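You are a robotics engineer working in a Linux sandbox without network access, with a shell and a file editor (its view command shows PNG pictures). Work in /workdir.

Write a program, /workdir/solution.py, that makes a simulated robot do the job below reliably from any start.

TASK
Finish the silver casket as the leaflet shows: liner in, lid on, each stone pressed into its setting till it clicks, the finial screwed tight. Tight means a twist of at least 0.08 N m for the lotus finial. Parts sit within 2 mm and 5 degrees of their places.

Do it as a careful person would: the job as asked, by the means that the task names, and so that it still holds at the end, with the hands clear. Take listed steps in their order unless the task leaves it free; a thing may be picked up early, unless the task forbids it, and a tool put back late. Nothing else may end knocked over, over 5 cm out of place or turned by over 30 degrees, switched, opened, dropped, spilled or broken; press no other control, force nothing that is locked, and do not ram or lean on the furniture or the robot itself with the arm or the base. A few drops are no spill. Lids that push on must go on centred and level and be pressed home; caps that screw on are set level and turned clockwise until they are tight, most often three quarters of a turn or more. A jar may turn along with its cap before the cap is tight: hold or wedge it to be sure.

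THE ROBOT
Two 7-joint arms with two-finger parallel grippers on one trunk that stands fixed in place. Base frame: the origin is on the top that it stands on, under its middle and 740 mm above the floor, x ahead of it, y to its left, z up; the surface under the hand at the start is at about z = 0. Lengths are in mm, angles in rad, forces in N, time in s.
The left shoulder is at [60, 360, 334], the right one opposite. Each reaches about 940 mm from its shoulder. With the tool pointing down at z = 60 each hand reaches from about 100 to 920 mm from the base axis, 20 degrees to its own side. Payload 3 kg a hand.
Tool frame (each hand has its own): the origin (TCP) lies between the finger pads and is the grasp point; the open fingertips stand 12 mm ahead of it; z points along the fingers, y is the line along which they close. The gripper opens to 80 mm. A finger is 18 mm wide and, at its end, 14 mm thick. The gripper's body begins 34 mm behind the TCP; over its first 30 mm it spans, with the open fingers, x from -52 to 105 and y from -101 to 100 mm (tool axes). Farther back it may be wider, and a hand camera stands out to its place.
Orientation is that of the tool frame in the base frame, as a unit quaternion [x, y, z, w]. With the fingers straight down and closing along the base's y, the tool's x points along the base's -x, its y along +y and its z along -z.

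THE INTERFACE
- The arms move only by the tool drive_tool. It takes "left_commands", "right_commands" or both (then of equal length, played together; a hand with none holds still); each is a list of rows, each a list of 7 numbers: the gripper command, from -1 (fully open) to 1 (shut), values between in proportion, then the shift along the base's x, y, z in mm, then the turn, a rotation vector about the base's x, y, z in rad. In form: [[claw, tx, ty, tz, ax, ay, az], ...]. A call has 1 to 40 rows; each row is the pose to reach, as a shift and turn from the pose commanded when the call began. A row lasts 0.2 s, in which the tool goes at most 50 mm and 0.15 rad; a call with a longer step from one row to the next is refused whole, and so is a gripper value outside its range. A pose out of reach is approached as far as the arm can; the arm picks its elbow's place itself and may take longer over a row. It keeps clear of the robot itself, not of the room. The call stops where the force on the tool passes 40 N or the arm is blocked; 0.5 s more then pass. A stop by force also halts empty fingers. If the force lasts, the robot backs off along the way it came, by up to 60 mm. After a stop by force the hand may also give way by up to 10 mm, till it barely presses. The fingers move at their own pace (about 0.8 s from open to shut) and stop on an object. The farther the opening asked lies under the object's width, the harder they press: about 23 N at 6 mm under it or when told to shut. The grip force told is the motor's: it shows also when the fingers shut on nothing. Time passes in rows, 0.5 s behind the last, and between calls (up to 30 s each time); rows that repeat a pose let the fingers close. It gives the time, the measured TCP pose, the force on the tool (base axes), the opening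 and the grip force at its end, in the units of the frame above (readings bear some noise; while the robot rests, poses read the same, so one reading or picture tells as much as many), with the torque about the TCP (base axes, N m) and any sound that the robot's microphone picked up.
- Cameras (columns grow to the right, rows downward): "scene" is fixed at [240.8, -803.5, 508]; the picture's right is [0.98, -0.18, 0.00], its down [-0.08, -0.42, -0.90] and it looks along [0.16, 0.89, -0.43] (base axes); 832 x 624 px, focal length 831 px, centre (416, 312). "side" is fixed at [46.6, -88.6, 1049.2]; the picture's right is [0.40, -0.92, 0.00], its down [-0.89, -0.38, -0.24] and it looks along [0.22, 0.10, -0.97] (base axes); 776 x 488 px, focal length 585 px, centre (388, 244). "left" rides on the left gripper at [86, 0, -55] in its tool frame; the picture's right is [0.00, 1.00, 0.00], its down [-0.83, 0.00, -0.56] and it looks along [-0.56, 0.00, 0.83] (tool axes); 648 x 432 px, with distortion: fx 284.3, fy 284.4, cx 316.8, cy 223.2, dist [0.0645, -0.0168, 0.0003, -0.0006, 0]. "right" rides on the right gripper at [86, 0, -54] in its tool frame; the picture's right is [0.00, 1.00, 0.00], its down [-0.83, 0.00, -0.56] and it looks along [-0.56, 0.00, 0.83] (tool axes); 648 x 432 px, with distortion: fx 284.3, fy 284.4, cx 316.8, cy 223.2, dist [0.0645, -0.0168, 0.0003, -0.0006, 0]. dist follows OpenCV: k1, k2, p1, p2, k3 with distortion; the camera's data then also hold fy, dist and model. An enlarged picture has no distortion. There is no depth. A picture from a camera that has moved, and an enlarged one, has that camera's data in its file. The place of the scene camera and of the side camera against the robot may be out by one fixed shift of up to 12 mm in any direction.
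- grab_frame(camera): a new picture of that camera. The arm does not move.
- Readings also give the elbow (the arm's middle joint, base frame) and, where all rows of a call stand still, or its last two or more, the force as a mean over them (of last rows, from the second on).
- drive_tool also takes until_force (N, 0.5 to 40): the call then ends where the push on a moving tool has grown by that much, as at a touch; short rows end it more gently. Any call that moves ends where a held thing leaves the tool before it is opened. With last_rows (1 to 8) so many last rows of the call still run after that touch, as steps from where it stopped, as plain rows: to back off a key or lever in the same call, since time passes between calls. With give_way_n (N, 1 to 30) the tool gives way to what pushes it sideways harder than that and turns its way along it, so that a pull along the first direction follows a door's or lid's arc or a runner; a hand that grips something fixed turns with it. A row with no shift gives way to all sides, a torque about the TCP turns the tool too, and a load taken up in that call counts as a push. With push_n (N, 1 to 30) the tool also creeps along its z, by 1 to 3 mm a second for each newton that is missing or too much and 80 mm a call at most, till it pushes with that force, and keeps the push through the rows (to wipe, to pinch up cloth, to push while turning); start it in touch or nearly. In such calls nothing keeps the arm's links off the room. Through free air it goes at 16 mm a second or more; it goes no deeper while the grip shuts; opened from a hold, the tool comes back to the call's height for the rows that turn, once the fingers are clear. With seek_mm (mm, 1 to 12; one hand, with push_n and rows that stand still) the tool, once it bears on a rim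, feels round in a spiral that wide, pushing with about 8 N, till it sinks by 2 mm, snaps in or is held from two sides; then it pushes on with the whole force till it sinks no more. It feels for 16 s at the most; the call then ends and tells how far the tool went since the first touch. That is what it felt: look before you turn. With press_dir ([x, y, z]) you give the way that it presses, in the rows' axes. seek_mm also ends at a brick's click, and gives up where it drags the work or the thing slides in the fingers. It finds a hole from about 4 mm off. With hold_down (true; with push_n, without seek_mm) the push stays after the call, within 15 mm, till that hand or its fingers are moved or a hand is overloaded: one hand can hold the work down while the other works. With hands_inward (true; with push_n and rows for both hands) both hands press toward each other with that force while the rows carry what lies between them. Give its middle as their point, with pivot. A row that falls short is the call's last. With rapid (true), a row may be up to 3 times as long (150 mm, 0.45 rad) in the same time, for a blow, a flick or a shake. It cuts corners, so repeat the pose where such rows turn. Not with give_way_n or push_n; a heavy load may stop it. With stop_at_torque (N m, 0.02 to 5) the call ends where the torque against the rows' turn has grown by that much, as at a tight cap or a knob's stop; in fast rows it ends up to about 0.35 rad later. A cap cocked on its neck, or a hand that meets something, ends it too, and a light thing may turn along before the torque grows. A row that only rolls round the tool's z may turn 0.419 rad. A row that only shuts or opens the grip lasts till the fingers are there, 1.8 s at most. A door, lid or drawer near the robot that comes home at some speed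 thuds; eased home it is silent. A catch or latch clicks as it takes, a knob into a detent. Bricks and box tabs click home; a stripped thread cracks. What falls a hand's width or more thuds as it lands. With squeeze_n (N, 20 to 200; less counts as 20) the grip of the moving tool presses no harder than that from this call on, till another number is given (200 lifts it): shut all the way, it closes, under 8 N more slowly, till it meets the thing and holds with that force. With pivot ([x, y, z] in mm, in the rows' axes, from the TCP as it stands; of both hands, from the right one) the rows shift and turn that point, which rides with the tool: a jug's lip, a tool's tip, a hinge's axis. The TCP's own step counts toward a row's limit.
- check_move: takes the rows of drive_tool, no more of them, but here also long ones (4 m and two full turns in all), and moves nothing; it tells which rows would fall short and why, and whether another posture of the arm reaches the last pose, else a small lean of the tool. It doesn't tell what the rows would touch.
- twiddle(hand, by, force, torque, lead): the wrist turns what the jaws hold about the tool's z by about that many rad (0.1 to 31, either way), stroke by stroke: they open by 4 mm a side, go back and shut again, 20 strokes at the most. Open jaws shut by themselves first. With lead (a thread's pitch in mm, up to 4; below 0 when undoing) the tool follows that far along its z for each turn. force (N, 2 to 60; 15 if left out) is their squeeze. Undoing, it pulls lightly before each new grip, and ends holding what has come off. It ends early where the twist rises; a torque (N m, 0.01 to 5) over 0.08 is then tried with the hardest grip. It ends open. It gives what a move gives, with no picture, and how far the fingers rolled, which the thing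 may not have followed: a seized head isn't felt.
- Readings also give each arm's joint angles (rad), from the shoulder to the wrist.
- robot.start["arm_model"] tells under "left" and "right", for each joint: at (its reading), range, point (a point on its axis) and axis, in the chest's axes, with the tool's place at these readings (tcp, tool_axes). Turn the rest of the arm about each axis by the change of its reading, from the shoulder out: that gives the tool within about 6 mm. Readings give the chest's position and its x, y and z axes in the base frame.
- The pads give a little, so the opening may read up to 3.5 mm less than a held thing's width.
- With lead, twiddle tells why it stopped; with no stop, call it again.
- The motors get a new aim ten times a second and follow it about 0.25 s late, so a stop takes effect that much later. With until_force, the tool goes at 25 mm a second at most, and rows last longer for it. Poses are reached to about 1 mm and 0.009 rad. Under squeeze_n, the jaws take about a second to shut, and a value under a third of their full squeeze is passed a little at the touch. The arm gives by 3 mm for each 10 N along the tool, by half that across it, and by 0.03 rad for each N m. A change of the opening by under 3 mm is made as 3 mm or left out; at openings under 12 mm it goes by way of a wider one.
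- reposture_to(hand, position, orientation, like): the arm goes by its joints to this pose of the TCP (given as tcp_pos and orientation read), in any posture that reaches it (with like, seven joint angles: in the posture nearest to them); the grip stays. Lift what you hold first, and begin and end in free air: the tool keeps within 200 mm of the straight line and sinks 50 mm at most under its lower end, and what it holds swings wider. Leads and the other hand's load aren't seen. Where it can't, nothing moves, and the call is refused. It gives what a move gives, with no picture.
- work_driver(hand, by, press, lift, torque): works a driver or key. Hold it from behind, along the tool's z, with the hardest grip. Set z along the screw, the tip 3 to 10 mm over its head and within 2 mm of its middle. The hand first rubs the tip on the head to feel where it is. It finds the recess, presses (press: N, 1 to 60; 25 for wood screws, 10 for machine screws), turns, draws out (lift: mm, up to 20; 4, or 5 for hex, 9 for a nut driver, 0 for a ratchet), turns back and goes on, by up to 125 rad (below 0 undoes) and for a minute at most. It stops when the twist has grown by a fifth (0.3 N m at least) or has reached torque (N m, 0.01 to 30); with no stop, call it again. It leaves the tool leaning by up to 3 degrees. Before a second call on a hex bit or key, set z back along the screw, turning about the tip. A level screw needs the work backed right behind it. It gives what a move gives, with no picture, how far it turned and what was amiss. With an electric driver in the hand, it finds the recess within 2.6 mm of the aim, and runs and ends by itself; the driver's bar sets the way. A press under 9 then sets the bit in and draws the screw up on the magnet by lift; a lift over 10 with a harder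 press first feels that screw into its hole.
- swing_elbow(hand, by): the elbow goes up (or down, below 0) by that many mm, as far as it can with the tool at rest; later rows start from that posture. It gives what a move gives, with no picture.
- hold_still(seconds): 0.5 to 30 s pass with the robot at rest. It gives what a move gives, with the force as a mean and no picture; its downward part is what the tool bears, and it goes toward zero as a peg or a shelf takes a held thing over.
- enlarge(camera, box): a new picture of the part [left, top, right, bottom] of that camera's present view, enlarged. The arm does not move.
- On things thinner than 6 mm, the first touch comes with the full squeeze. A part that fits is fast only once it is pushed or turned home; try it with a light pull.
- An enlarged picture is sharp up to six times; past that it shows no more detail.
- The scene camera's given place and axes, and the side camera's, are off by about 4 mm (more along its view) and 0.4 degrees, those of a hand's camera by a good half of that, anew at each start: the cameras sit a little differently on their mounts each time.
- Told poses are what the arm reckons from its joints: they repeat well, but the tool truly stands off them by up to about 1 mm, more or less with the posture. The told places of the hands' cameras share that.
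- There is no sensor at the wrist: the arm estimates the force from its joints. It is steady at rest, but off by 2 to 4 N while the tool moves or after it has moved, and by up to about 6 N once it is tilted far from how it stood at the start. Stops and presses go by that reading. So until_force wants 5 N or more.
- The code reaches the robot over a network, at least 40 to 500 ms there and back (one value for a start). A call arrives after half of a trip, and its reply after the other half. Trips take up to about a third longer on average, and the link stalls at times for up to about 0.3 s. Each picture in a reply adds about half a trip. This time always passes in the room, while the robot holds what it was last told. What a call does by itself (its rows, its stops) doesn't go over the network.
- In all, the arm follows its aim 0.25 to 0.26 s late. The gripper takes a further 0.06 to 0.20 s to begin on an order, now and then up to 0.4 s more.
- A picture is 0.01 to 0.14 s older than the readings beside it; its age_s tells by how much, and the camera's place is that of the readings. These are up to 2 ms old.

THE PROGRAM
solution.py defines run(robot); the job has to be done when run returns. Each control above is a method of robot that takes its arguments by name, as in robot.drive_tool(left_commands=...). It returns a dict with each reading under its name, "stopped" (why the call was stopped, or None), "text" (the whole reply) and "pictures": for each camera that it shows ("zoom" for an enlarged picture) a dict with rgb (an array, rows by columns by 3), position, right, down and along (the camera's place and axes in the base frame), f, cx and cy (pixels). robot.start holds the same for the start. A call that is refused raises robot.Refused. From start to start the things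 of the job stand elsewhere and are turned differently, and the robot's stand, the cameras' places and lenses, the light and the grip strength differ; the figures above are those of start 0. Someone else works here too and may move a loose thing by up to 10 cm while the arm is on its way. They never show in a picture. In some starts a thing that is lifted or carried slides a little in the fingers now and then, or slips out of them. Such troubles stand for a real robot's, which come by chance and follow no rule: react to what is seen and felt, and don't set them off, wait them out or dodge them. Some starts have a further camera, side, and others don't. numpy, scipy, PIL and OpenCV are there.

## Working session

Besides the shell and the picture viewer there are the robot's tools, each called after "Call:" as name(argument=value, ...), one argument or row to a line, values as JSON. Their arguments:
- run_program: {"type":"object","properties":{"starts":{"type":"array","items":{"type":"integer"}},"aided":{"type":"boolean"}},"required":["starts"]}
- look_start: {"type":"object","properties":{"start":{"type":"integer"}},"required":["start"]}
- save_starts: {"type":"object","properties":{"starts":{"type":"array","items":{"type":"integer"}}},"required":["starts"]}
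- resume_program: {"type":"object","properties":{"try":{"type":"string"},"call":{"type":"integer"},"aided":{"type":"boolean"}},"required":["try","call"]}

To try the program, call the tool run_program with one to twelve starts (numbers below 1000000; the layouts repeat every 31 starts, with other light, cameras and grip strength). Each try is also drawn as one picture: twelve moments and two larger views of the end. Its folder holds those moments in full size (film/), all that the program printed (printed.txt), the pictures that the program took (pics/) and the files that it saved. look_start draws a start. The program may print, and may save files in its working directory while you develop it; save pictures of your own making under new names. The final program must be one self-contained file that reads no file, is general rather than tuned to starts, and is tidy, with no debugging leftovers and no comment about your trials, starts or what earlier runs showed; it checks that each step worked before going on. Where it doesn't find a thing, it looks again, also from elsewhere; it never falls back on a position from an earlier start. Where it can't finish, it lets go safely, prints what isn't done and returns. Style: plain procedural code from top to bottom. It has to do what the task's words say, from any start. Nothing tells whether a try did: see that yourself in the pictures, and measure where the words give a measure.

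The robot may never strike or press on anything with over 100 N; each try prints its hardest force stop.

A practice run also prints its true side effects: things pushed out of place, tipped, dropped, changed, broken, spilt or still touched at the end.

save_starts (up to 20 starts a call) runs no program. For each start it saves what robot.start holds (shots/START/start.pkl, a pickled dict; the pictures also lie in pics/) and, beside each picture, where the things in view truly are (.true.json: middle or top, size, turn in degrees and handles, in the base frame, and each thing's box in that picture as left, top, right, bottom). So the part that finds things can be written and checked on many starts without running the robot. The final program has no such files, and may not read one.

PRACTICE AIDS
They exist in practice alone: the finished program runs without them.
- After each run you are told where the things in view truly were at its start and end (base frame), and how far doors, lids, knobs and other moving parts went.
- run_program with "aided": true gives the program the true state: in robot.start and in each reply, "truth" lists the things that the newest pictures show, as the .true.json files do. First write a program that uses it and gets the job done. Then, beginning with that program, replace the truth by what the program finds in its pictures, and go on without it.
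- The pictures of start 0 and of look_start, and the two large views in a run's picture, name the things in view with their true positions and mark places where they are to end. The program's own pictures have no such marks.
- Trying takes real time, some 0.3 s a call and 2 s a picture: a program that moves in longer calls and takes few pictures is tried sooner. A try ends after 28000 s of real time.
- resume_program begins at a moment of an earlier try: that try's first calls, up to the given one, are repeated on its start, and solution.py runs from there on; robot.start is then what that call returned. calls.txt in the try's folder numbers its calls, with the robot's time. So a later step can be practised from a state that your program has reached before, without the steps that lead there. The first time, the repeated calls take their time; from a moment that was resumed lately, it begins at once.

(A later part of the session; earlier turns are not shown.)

View /workdir/v/a.png

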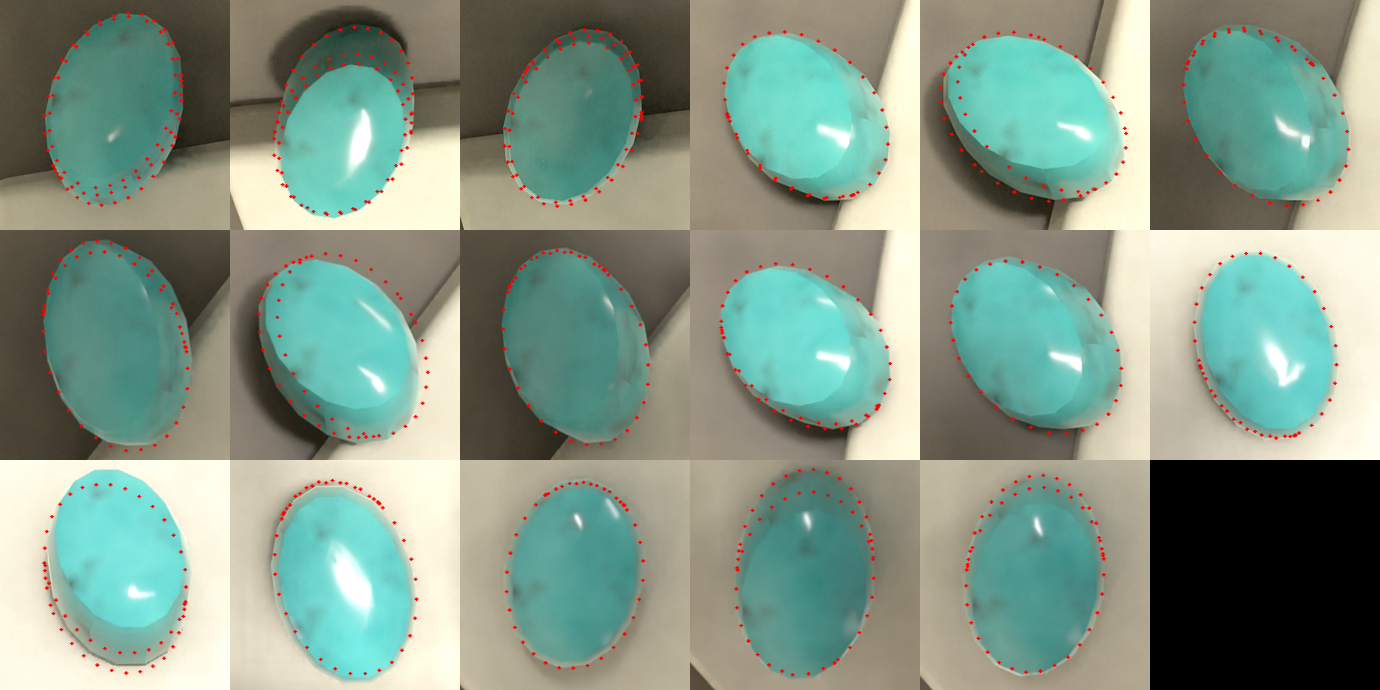

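```bash
cd /workdir; wc -l dev/src/*.py; ls runs | tail -20
```

```text
   87 dev/src/00_head.py
   65 dev/src/05_parts.py
   81 dev/src/10_kin.py
   96 dev/src/20_room.py
  249 dev/src/30_move.py
   65 dev/src/40_see.py
  146 dev/src/45_fit.py
  186 dev/src/50_survey.py
  205 dev/src/55_measure.py
  167 dev/src/60_plan.py
  150 dev/src/70_handle.py
  201 dev/src/80_assemble.py
   67 dev/src/90_main.py
   21 dev/src/99_trace.py
 1786 total
028_start13
028_start15
028_start16
028_start17
028_start18
028_start20
028_start21
028_start22
028_start8
028_start9
029_start0
029_start13
029_start25
029_start28
029_start29
029_start31
029_start44
029_start59
029_start7
029_start75
```

```bash
cd /workdir/dev/src; cat 00_head.py 05_parts.py 10_kin.py 20_room.py 30_move.py
```

```text
"""Finish the silver casket: liner in, lid on, stones pressed home, finial screwed tight.

Lengths are in mm and angles in degrees (joint angles in rad). Poses are 4x4 matrices.
A part's own frame has its origin in the middle of its underside and z up.
"""
import cv2
import numpy as np
from scipy.optimize import least_squares
from scipy.spatial.transform import Rotation

HANDS = ("left", "right")
SIDE = {"left": 1, "right": -1}
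FINGERTIP = 12.0        # how far the fingertips stand ahead of the grasp point
TRANSITS = (150, 200, 270, 360)     # heights of the grasp point on the way from place to place
EXITS = [(0, 0)] + [(far * np.cos(way), far * np.sin(way))      # level shifts on the way up from a tight place
                    for far in (60, 120, 200) for way in np.radians((0, 40, -40, 80, -80))]

state = {}              # the robot, its latest readings and what is known of the bench


class Stuck(Exception):
    """The job cannot go on."""


class Slipped(Exception):
    """The held part has left the fingers."""


# ---------------------------------------------------------------- geometry

def pose(position=(0, 0, 0), axes=np.eye(3)):
    T = np.eye(4)
    T[:3, :3], T[:3, 3] = axes, position
    return T


def shift(x=0.0, y=0.0, z=0.0):
    return pose((x, y, z))


def turn(x=0.0, y=0.0, z=0.0):
    return pose(axes=Rotation.from_rotvec([x, y, z], degrees=True).as_matrix())


def inverse(T):
    return pose(-T[:3, :3].T @ T[:3, 3], T[:3, :3].T)


def apply(T, points):
    return np.asarray(points, float) @ T[:3, :3].T + T[:3, 3]


def unit(v):
    return v / (np.linalg.norm(v, axis=-1, keepdims=True) + 1e-12)


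def downward(yaw, tilt=0.0):
    """A tool that points down, leaning toward the heading yaw by tilt (camera side up)."""
    return turn(z=yaw) @ turn(y=180 + tilt)


def heading(T):
    return np.degrees(np.arctan2(T[1, 0], T[0, 0]))


def lean(T):
    return np.degrees(np.arccos(np.clip(T[2, 2], -1, 1)))


def difference(A, B):
    """The shift and the rotation vector (rad) that take pose A to pose B."""
    return B[:3, 3] - A[:3, 3], Rotation.from_matrix(B[:3, :3] @ A[:3, :3].T).as_rotvec()


def apart(A, B):
    step, spin = difference(A, B)
    return np.linalg.norm(step), np.degrees(np.linalg.norm(spin))


def at_height(T, z):
    return shift(z=z - T[2, 3]) @ T


def lattice(xs, ys, zs):
    return np.stack(np.meshgrid(xs, ys, zs, indexing="ij"), -1).reshape(-1, 3).astype(float)


# ---------------------------------------------------------------- the parts' shapes
# Edges are arrays of points, each with the direction of the edge there.

def rectangle(a, b, z, centre=(0, 0), spacing=3.0):
    corners = np.array([[a, b, z], [-a, b, z], [-a, -b, z], [a, -b, z]], float) + [*centre, 0]
    return np.vstack([line(p, q, spacing) for p, q in zip(corners, np.roll(corners, -1, 0))])


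def line(p, q, spacing=3.0):
    p, q = np.array(p, float), np.array(q, float)
    count = max(2, round(np.linalg.norm(q - p) / spacing))
    share = (np.arange(count)[:, None] + 0.5) / count
    return np.stack([p + share * (q - p), np.tile(unit(q - p), (count, 1))], 1)


def oval(a, b, z, centre=(0, 0), count=16):
    angle = np.arange(count) * 2 * np.pi / count
    points = np.c_[centre[0] + a * np.cos(angle), centre[1] + b * np.sin(angle), np.full(count, z)]
    return np.stack([points, unit(np.c_[-a * np.sin(angle), b * np.cos(angle), 0 * angle])], 1)


def block(a, b, z, centre=(0, 0)):
    return lattice([-a, a], [-b, b], [0, z]) + [*centre, 0]


def layered(outline, profile):
    """The corners of a solid whose outline is scaled as the profile says at each height."""
    return np.vstack([outline * [scale, scale, 0] + [0, 0, z] for scale, z in profile])


def cabochon(outline, a, b, height):
    """The six rings of a stone's corners: chamfered base, upright wall and dome."""
    dome = [(scale, 7 + share * (height - 7)) for scale, share in ((1, 0), (0.93, 0.33), (0.74, 0.7), (0.4, 1))]
    return np.vstack([outline * [a - 0.7, b - 0.7, 0], layered(outline * [a, b, 0], [(1, 0.8)] + dome)])


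LID_TOP = 10.0          # the lid's top face, over the lid's underside
BOSS_TOP = 24.0
PITCH = 0.8             # of the stud on the boss, which the finial runs down by about six turns
STONES = ("turquoise", "amethyst", "garnet")
SETTINGS = {"turquoise": [(31, 0), (-31, 0)], "amethyst": [(0, 29), (0, -29)],
            "garnet": [(46, 29), (46, -29), (-46, 29), (-46, -29)]}
HUES = {"turquoise": (-1, 1, 0), "amethyst": (0, -1, 1), "garnet": (1, -1, 0)}   # weights of log RGB
FINIAL_PROFILE = [(9, 0), (9, 9), (10.3, 12), (10.3, 20), (7.8, 26), (3, 31), (0.8, 34)]
CORNERS = {
    "turquoise": cabochon(oval(1, 1, 0, count=20)[:, 0], 8, 11, 11),
    "amethyst": cabochon(block(1, 1, 0)[[0, 4, 6, 2]], 6.5, 6.5, 10),
    "garnet": cabochon(oval(1, 1, 0, count=20)[:, 0], 6, 6, 10),
    "finial": layered(oval(1, 1, 0, count=24)[:, 0], FINIAL_PROFILE)}
SOLIDS = {
    "casket": [block(77, 57, 12), block(59, 41, 52)],
    "liner": [block(54, 36, 28)],
    "lid": [block(59, 41, LID_TOP), block(7, 7, BOSS_TOP), block(2.5, 2.5, 32)]
    + [block(8, 8 + 4 * (kind == "turquoise"), LID_TOP + 3.4, at) for kind in STONES for at in SETTINGS[kind]],
    "board": [block(72.5, 80, 8)],
    **{kind: [corners] for kind, corners in CORNERS.items()}}
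EDGES = {
    "casket": np.vstack([rectangle(58, 40, 52), rectangle(54.7, 36.7, 50.7)]),
    "liner": np.vstack([rectangle(54, 36, 27), rectangle(51, 33, 27)] + [line((x, -31, 27.5), (x, 31, 27.5), 2) for x in (3, -3)]),
    "lid": np.vstack([rectangle(59, 41, LID_TOP - 1.05)]
                     + [rectangle(12.5, 7, LID_TOP, (x, y), 1.8) for x in (23.5, -23.5) for y in (29, -29)]),
    "board": rectangle(72.5, 80, 8)}
SKIRTS = {"liner": rectangle(54, 36, 2.4), "lid": rectangle(59, 41, 6)}   # seen from outside only


# ---------------------------------------------------------------- the arms' kinematics

def forward(hand, q):
    """Tool positions and axes, and each joint's point and axis, for rows of joint angles."""
    model = state["arms"][hand]
    R = np.tile(np.eye(3), (len(q), 1, 1))
    origin = np.tile(state["chest"], (len(q), 1))
    points, axes = [], []
    for j in range(7):
        axis, point = unit(np.array(model["axis"][j])), np.array(model["point"][j])
        points.append(R @ point + origin)
        axes.append(R @ axis)
        K = np.cross(np.eye(3), axis)
        angle = (q[:, j] - model["at"][j])[:, None, None]
        R = R @ (np.eye(3) + np.sin(angle) * K + (1 - np.cos(angle)) * (K @ K))
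        origin = points[-1] - R @ point
    return (R @ np.array(model["tcp"]) + origin, R @ np.array(model["tool_axes"]).T,
            np.stack(points, 1), np.stack(axes, 1))


def strain(hand, q):
    """How awkward postures are (near joint limits, twisted), and the gradient of that."""
    low, high = np.array(state["arms"][hand]["range"]).T
    under, over = np.exp((low - q) / 0.15), np.exp((q - high) / 0.15)
    twist = np.array([0, 0, 0.6, 0, 0.3, 0, 0])
    return (4 * (under + over) + twist * q * q).sum(1), 4 * (over - under) / 0.15 + 2 * twist * q


def solve_joints(hand, targets, q, rounds, relax=0.0):
    """Damped least squares from the rows of q to the targets; also tells which got there."""
    low, high = np.array(state["arms"][hand]["range"]).T
    for k in range(rounds):
        tcp, R, points, axes = forward(hand, q)
        spin = 0.5 * np.cross(R, targets[:, :3, :3], axis=1).sum(2)
        error = np.c_[(targets[:, :3, 3] - tcp) / 300, spin]
        J = np.concatenate([np.cross(axes, tcp[:, None] - points) / 300, axes], 2)
        drift = np.clip(-relax * (k < rounds - 5) * strain(hand, q)[1], -0.1, 0.1)
        wanted = error - (drift[:, None] @ J)[:, 0]
        normal = J.transpose(0, 2, 1) @ J + 3e-4 * np.eye(6)
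        step = drift + (J @ np.linalg.solve(normal, wanted[..., None]))[..., 0]
        step /= np.maximum(1, np.abs(step).max(1, keepdims=True) / 0.4)
        q = np.clip(q + step, low + 0.07, high - 0.07)
    facing = (R * targets[:, :3, :3]).sum((1, 2)) > 2
    return q, facing & (np.linalg.norm(error, axis=1) < 0.004)


def shoulder_gap(hand, q):
    """For each posture, how far the wrist stays from the other arm's shoulder."""
    wrist = forward(hand, q)[2][:, [4, 6]]
    return np.linalg.norm(wrist - state["chest"] - (60, -360 * SIDE[hand], 0), axis=2).min(1)


def trespass(hand, q):
    """A cost for postures that come near the other arm, or near one that was refused."""
    gap = shoulder_gap(hand, q)
    cost = np.where(gap < 230, np.inf, np.maximum(290 - gap, 0) / 20)
    for refused in state["refused"][hand]:
        cost += 6 * (np.abs(q - refused) < [0.2] * 6 + [0.6]).all(1)
    return cost


def postures(hand, targets):
    """For each tool pose the easiest posture that keeps the arm clear, and its cost."""
    low, high = np.array(state["arms"][hand]["range"]).T
    seeds = np.array([[0, 0.1, a, 2.4, b, 0.9, 0] for a in (0, -1, 1) for b in (0, -1.5, 1.5)])
    goals = np.repeat(np.array(targets), len(seeds), 0)
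    q = np.tile(seeds, (len(targets), 1))
    tcp, R, points, axes = forward(hand, q)
    have, want = (tcp - points[:, 0]) @ [1, 1j, 0], (goals[:, :3, 3] - points[:, 0]) @ [1, 1j, 0]
    q[:, 0] = axes[:, 0, 2] * np.angle(want / have)
    tcp, R, points, axes = forward(hand, q)
    roll = np.arctan2((goals[:, :3, 0] * np.cross(axes[:, 6], R[:, :, 0])).sum(1),
                      (goals[:, :3, 0] * R[:, :, 0]).sum(1))
    middle = (low[6] + high[6]) / 2
    q[:, 6] = (roll - middle + np.pi) % (2 * np.pi) + middle - np.pi
    q, reached = solve_joints(hand, goals, np.clip(q, low, high), 28, relax=0.15)
    cost = np.where(reached & (arm_clearance(hand, q) > 0), strain(hand, q)[0] + trespass(hand, q), np.inf)
    cost, q = cost.reshape(len(targets), -1), q.reshape(len(targets), -1, 7)
    return q[np.arange(len(q)), cost.argmin(1)], cost.min(1)


# ---------------------------------------------------------------- keeping clear of things

CELL = 2.0                                  # the bench is mapped in squares of this size
MAP_X, MAP_Y = np.meshgrid(np.arange(-200, 800, CELL), np.arange(-900, 900, CELL), indexing="ij")

HAND_BODY = np.vstack([
    lattice([-14, 0, 14], np.linspace(-100, 100, 19), [-34]),
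    lattice([-22, 22], np.linspace(-102, 102, 19), [-62, -110]),
    lattice([-52, -40, -29], [-22, -8, 8, 22], [-44, -66, -89]),
    *[lattice([x], [-17, 0, 17], [z]) for x, z in ((93, -47), (102, -60), (111, -73), (74, -61), (50, -85))],
    lattice([-60, 0, 60], [-60, 0, 60], [-108, -170])])


def finger_points(opening, shutting=False):
    """Points round the fingers, or round all that they sweep as they shut."""
    across = np.arange(opening / 2 + 14.5, 3 if shutting else opening / 2, -4.65)
    tip = lattice(np.linspace(-9, 9, 5), across, [FINGERTIP, 4, -6])
    root = lattice([-10, 0, 10], opening / 2 + np.array([14, 20, 26]), [-22])
    return np.vstack([tip, root, tip * [1, -1, 1], root * [1, -1, 1]])


def cells(points):
    """The map's row and column under each point."""
    i = np.rint((points[..., 0] - MAP_X[0, 0]) / CELL).astype(int)
    j = np.rint((points[..., 1] - MAP_Y[0, 0]) / CELL).astype(int)
    return i.clip(0, MAP_X.shape[0] - 1), j.clip(0, MAP_X.shape[1] - 1)


def disc(radius):
    steps = np.arange(-round(radius / CELL), round(radius / CELL) + 1) * CELL
    return (np.hypot(steps[:, None], steps) < radius + 0.9).astype(np.uint8)


def footprint(points):
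    """The map's squares under the convex hull of the points."""
    mask = np.zeros(MAP_X.shape, np.uint8)
    i, j = cells(points)
    cv2.fillConvexPoly(mask, cv2.convexHull(np.c_[j, i].astype(np.int32)), 1)
    return mask > 0


def robot_heights():
    """The heights of the robot's own fixed parts: camera post, its leaning pole, arm bases."""
    x, y = MAP_X, np.abs(MAP_Y)
    shoulder = np.hypot(np.maximum(x - 60, 0), y - 360)
    return np.max([
        45.0 * (np.hypot(x, y) < 52),
        62.0 * ((x < 36) & (y < 36)),
        116.0 * ((x < 70) & (y < 28)),
        (y < 22) * np.clip(115 + 3.7 * (20 - x), 0, 900),
        142.0 * (shoulder < 101),
        400.0 * (shoulder < 70)], 0).astype(np.float32)


def map_obstacles(without=None):
    """Maps the height of all that stands on the bench, grown by several margins."""
    heights = state["ground"].copy()
    for part in state["parts"]:
        if part is not without:
            for solid in SOLIDS[part["kind"]]:
                points = apply(part["pose"], solid)
                heights = np.maximum(heights, footprint(points) * np.float32(points[:, 2].max()))
    state["heights"] = {margin: cv2.dilate(heights, disc(margin)) for margin in (2, 4, 8)}
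    for margin in range(16, 89, 8):
        state["heights"][margin] = cv2.dilate(state["heights"][margin - 8], disc(8))


def clearance(tools, points, margin):
    """For each tool pose, how far the lowest of its points stays over the obstacles."""
    tools = np.array(tools)
    placed = points @ tools[:, :3, :3].transpose(0, 2, 1) + tools[:, None, :3, 3]
    return (placed[..., 2] - state["heights"][margin][cells(placed)]).min(1)


def crowding(tools, points, prices):
    """A cost for each tool pose: the prices of the margins within which its points come near a thing."""
    return sum(np.where(clearance(tools, points, margin) < spare, price, 0) for margin, spare, price in prices)


def body_crowding(tools):
    return crowding(tools, HAND_BODY, ((2, 2.5, np.inf), (4, 4, 3), (8, 6, 2), (16, 6, 1), (56, 6, 0.3)))


def finger_crowding(tools, opening, shutting=False):
    return crowding(tools, finger_points(opening, shutting), ((2, 0.3, np.inf), (8, 0.3, 1), (16, 0.3, 0.3)))


def arm_clearance(hand, q, margin=48):
    """For each posture, how far the forearm and the wrist stay over the obstacles."""
    points = forward(hand, q)[2]
    elbow, wrist, flange = points[:, 3], points[:, 4], points[:, 6]
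    balls = np.stack([flange] + [wrist + k * (elbow - wrist) for k in (-0.05, 0.1, 0.25, 0.4)], 1)
    spare = (balls[..., 2] - 56 - state["heights"][margin][cells(balls)]).min(1)
    return np.minimum(spare, elbow[:, 2] - 330)


# ---------------------------------------------------------------- moving

def call(control, **arguments):
    """Calls a control of the robot, keeps its readings and what was heard, and watches the held part."""
    reply = getattr(state["robot"], control)(**arguments)
    if "left_tcp_pos" in reply:
        state["now"] = reply
    if "truth" in reply: state["truth"] = reply["truth"]  #D
    state["calls"] = state.get("calls", 0) + 1  #D
    watch(control, reply)  #D
    state["heard"] += str(reply.get("heard") or "")
    if reply.get("heard") or (reply.get("stopped") and "asked" not in reply["stopped"]): trace("!!", control, reply.get("heard"), (reply.get("stopped") or "")[:100])  #D
    if state["held"] and ("left the tool" in str(reply.get("stopped")) or reading(state["held"][0], "width") < 1):
        state["held"] = None
        raise Slipped()
    return reply


def reading(hand, name):
    return np.array(state["now"][f"{hand}_{name}"], float)


def holds(hand, part):
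    """Whether the fingers stand as far apart as a proper grip on the part has them."""
    return reading(hand, "width") > {"liner": 1.5, "lid": 11, "finial": 13}.get(part["kind"], 6)


def tool(hand):
    return pose(reading(hand, "tcp_pos"), Rotation.from_quat(reading(hand, "orientation")).as_matrix())


def rows_for(hand, changes):
    """Commands that take the tool through these shifts and turns, the grip staying as it is."""
    claw = 1 - state["opening"][hand] / 40
    return {f"{hand}_commands": [[float(v) for v in (claw, *step, *spin)] for step, spin in changes]}


def nudge(hand, step, spin=(0, 0, 0), stride=45.0, rest=0, **options):
    """Shifts and turns the tool from where it was last sent. True if nothing stopped it."""
    step, spin = np.array(step, float), np.array(spin, float)
    count = min(int(np.ceil(max(np.linalg.norm(step) / stride, np.linalg.norm(spin) / 0.14, 1))), 40 - rest)
    shares = [k / count for k in range(1, count + 1)] + [1.0] * rest
    return not call("drive_tool", **rows_for(hand, [(s * step, s * spin) for s in shares]), **options)["stopped"]


def can_reach(hand, targets):
    """Whether the robot can take the tool through these poses from where it is."""
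    text = call("check_move", **rows_for(hand, [difference(tool(hand), T) for T in targets]))["text"]
    if "fall short" in text: trace("cannot reach", hand, targets[-1][:3, 3], text[28:150])  #D
    return "fall short" not in text


def move(hand, target, **options):
    """Moves the tool in a straight line. True if it got there."""
    free = nudge(hand, *difference(tool(hand), target), **options)
    gap, angle = apart(tool(hand), target)
    if not (free and gap < 4 and angle < 2): trace("move fell short", hand, target[:3, 3], gap, angle, free)  #D
    return free and gap < 4 and angle < 2


def settle(hand, target, within=0.3, **options):
    """Corrects the tool's pose until it reads as the target."""
    for share in (1, 0.8, 0.6, 0.6, 0.6):
        step, spin = difference(tool(hand), target)
        free = nudge(hand, share * step, share * spin, stride=1.5 if options else 4.0, rest=2, **options)
        gap, angle = apart(tool(hand), target)
        if not free or gap < within and angle < 0.5:
            break


def set_opening(hand, opening):
    state["opening"][hand] = float(np.clip(opening, 0, 80))
    nudge(hand, (0, 0, 0))


def lower(hand, depth, stride=3.0, force=9):
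    """Lowers the tool gently by depth or until it touches. True if it touched."""
    return not nudge(hand, (0, 0, -depth), stride=stride, until_force=force)


def rise(hand, z):
    """Takes the tool straight up to the height z, as far as the arm can."""
    if tool(hand)[2, 3] < z - 3:
        nudge(hand, (0, 0, z - tool(hand)[2, 3]))


def tool_path(hand, start, end, count):
    """The postures and the tool's poses on the way from one posture to another."""
    q = np.linspace(start, end, count)
    return q, [pose(p, axes) for p, axes in zip(*forward(hand, q)[:2])]


def hand_points(hand):
    """Points round the hand and what it holds, in the tool's frame."""
    points = [HAND_BODY, finger_points(state["opening"][hand])]
    if state["held"] and state["held"][0] == hand:
        points.append(corners(*state["held"][1:]))
    return np.vstack(points)


def swing_is_clear(hand, start, end):
    """Whether the hand and the arm stay well clear while the joints go from start to end."""
    q, tools = tool_path(hand, start, end, 30)
    return clearance(tools, hand_points(hand), 16).min() > 25 and arm_clearance(hand, q).min() > -5


def glide(hand, target, q):
    """Leads the tool along the way that it takes when the joints go to q. True if it got there."""
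    joints = reading(hand, "joint angles")
    tools = tool_path(hand, joints, q, int(np.clip(np.abs(q - joints).max() / 0.05, 4, 39)))[1][1:-1] + [target]
    try:
        if can_reach(hand, tools):
            call("drive_tool", **rows_for(hand, [difference(tool(hand), T) for T in tools]))
    except state["robot"].Refused:
        return False
    return apart(tool(hand), target)[0] < 5


def swing(hand, target, q):
    """Takes the arm by its joints to the target, in the posture q. True if it got there."""
    try:
        call("reposture_to", hand=hand, position=target[:3, 3].tolist(), like=q.tolist(),
             orientation=Rotation.from_matrix(target[:3, :3]).as_quat().tolist())
    except state["robot"].Refused as refusal:
        trace("swing refused", hand, target[:3, 3], q, refusal)  #D
        return False
    if np.abs(reading(hand, "joint angles") - q).max() > .3: trace("posture differs", reading(hand, "joint angles"), q)  #D
    return apart(tool(hand), target)[0] < 5


def raised(hand, target, q, z):
    """The target and its posture carried straight up to the height z; None if out of reach."""
    top = at_height(target, max(z, target[2, 3]))
    for height in np.linspace(target[2, 3], top[2, 3], 5)[1:]:
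        rows, reached = solve_joints(hand, at_height(target, height)[None], q[None], 9, relax=0.03)
        q = rows[0]
        if not reached[0]:
            return None
    return top, q


def gate(hand, T, q):
    """The nearest roomy pose at travelling height that a free, straight line joins to the pose T
    with the posture q, and the posture there. None if there is none."""
    ends = np.array([at_height(shift(x, y) @ T, max(TRANSITS[0], T[2, 3])) for x, y in EXITS])
    q, points, good = np.tile(q, (len(ends), 1)), hand_points(hand), True
    for share in np.linspace(0, 1, 11)[1:]:
        tools = T + share * (ends - T)
        q, reached = solve_joints(hand, tools, q, 7, relax=0.04)
        good = good & reached & (clearance(tools, points, 2) > 0) & (arm_clearance(hand, q) > 0)
    tightness = (np.linalg.norm(EXITS, axis=1) + 300 * (clearance(ends, points, 40) < 10)
                 + 300 * (arm_clearance(hand, q, 80) < 0) + 300 * (shoulder_gap(hand, q) < 270))
    best = np.where(good, tightness, np.inf).argmin()
    return (ends[best], q[best]) if good[best] else None


def line_clearance(hand, target):
    """How far the hand stays over the obstacles on the straight line to the target."""
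    step, spin = difference(tool(hand), target)
    tools = [varied(tool(hand), share * np.r_[step, np.degrees(spin)]) for share in np.linspace(0, 1, 16)]
    return clearance(tools, hand_points(hand), 8).min()


def steer(hand, target):
    """Moves the tool in a straight line, slowly where it passes close by things. True if it got there."""
    return apart(tool(hand), target)[0] < 3 or move(hand, target, stride=30 if line_clearance(hand, target) > 4 else 4)


def swing_over(hand, target, q):
    """Takes the tool through free air, no higher than it has to, to a place right over the target."""
    way_out = gate(hand, tool(hand), reading(hand, "joint angles"))
    if way_out:
        steer(hand, way_out[0])
    for z in TRANSITS:
        way = raised(hand, target, q, z)
        if way is None:
            break
        rise(hand, z)
        if swing_is_clear(hand, reading(hand, "joint angles"), way[1]):
            return swing(hand, *way) or glide(hand, *way)
    trace("no clear swing", hand, target[:3, 3], z)  #D
    return False


def waypoint(hand, x, y, z):
    """Swings the hand to a free place on its own side, if need be from high over the bench."""
    target = shift(x, SIDE[hand] * y, z) @ downward(SIDE[hand] * np.degrees(np.arctan2(y - 360, x - 60)))
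    q = postures(hand, [target])[0][0]
    if swing_over(hand, target, q):
        return True
    hand_back_off(hand)
    level = pose(tool(hand)[:3, 3], downward(0)[:3, :3])
    return tool(hand)[2, 3] > 400 and swing(hand, level, postures(hand, [level])[0][0]) and swing_over(hand, target, q)


def hand_back_off(hand):
    """Draws the hand up and toward the free middle of its reach."""
    rise(hand, 430)
    here = tool(hand)
    middle = np.array([430, SIDE[hand] * 250, 430])
    return move(hand, pose(middle, here[:3, :3]))


def park(hand):
    if not state["parked"][hand]:
        state["parked"][hand] = waypoint(hand, 170, 760, 430)
    if not state["parked"][hand]:
        raise Stuck(f"the {hand} arm cannot be moved out of the way")


def way_is_clear(hand, target):
    return line_clearance(hand, target) > 4 and can_reach(hand, [target])


def travel(hand, target, q, height=0):
    """Parks the other arm and brings this one to that height over the target, where its posture
    is to be q. True if it got there and can go on down."""
    park(HANDS[hand == "left"])
    state["parked"][hand] = False
    end = shift(z=height) @ target
    near = apart(tool(hand), end)[0] < 30 and (np.abs(reading(hand, "joint angles") - q) < [0.5] * 6 + [1.7]).all()
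    if near and line_clearance(hand, end) > 4 and can_reach(hand, [end, target]) and move(hand, end):
        return True
    way_in = gate(hand, end, q)
    if way_in and (swing_over(hand, *way_in)
                   or waypoint(hand, 400, 150, 170 if state["held"] else 400) and swing_over(hand, *way_in)):
        if can_reach(hand, [way_in[0], end, target]):
            straight = np.linalg.norm(way_in[0][:2, 3] - end[:2, 3]) < 1
            if (straight or steer(hand, way_in[0])) and steer(hand, end):
                return True
    trace("travel failed", hand, target[:3, 3], q, way_in and way_in[0][:3, 3])  #D
    state["refused"][hand].append(q)
    return False


def travel_to_any(targets, costs=None, hands=HANDS):
    """Brings a hand to the easiest of the tool poses. Gives the hand, or None."""
    costs = body_crowding(targets) + (0 if costs is None else np.array(costs))
    options = []
    for hand in hands:
        q, effort = postures(hand, targets)
        total = costs + effort + 0.7 * state["parked"][hand]
        options += [(total[i], hand, i, q[i]) for i in np.flatnonzero(np.isfinite(total))]
    for _, hand, i, q in sorted(options, key=lambda option: option[0])[:6]:
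        if travel(hand, targets[i], q):
            return hand
    return None
```

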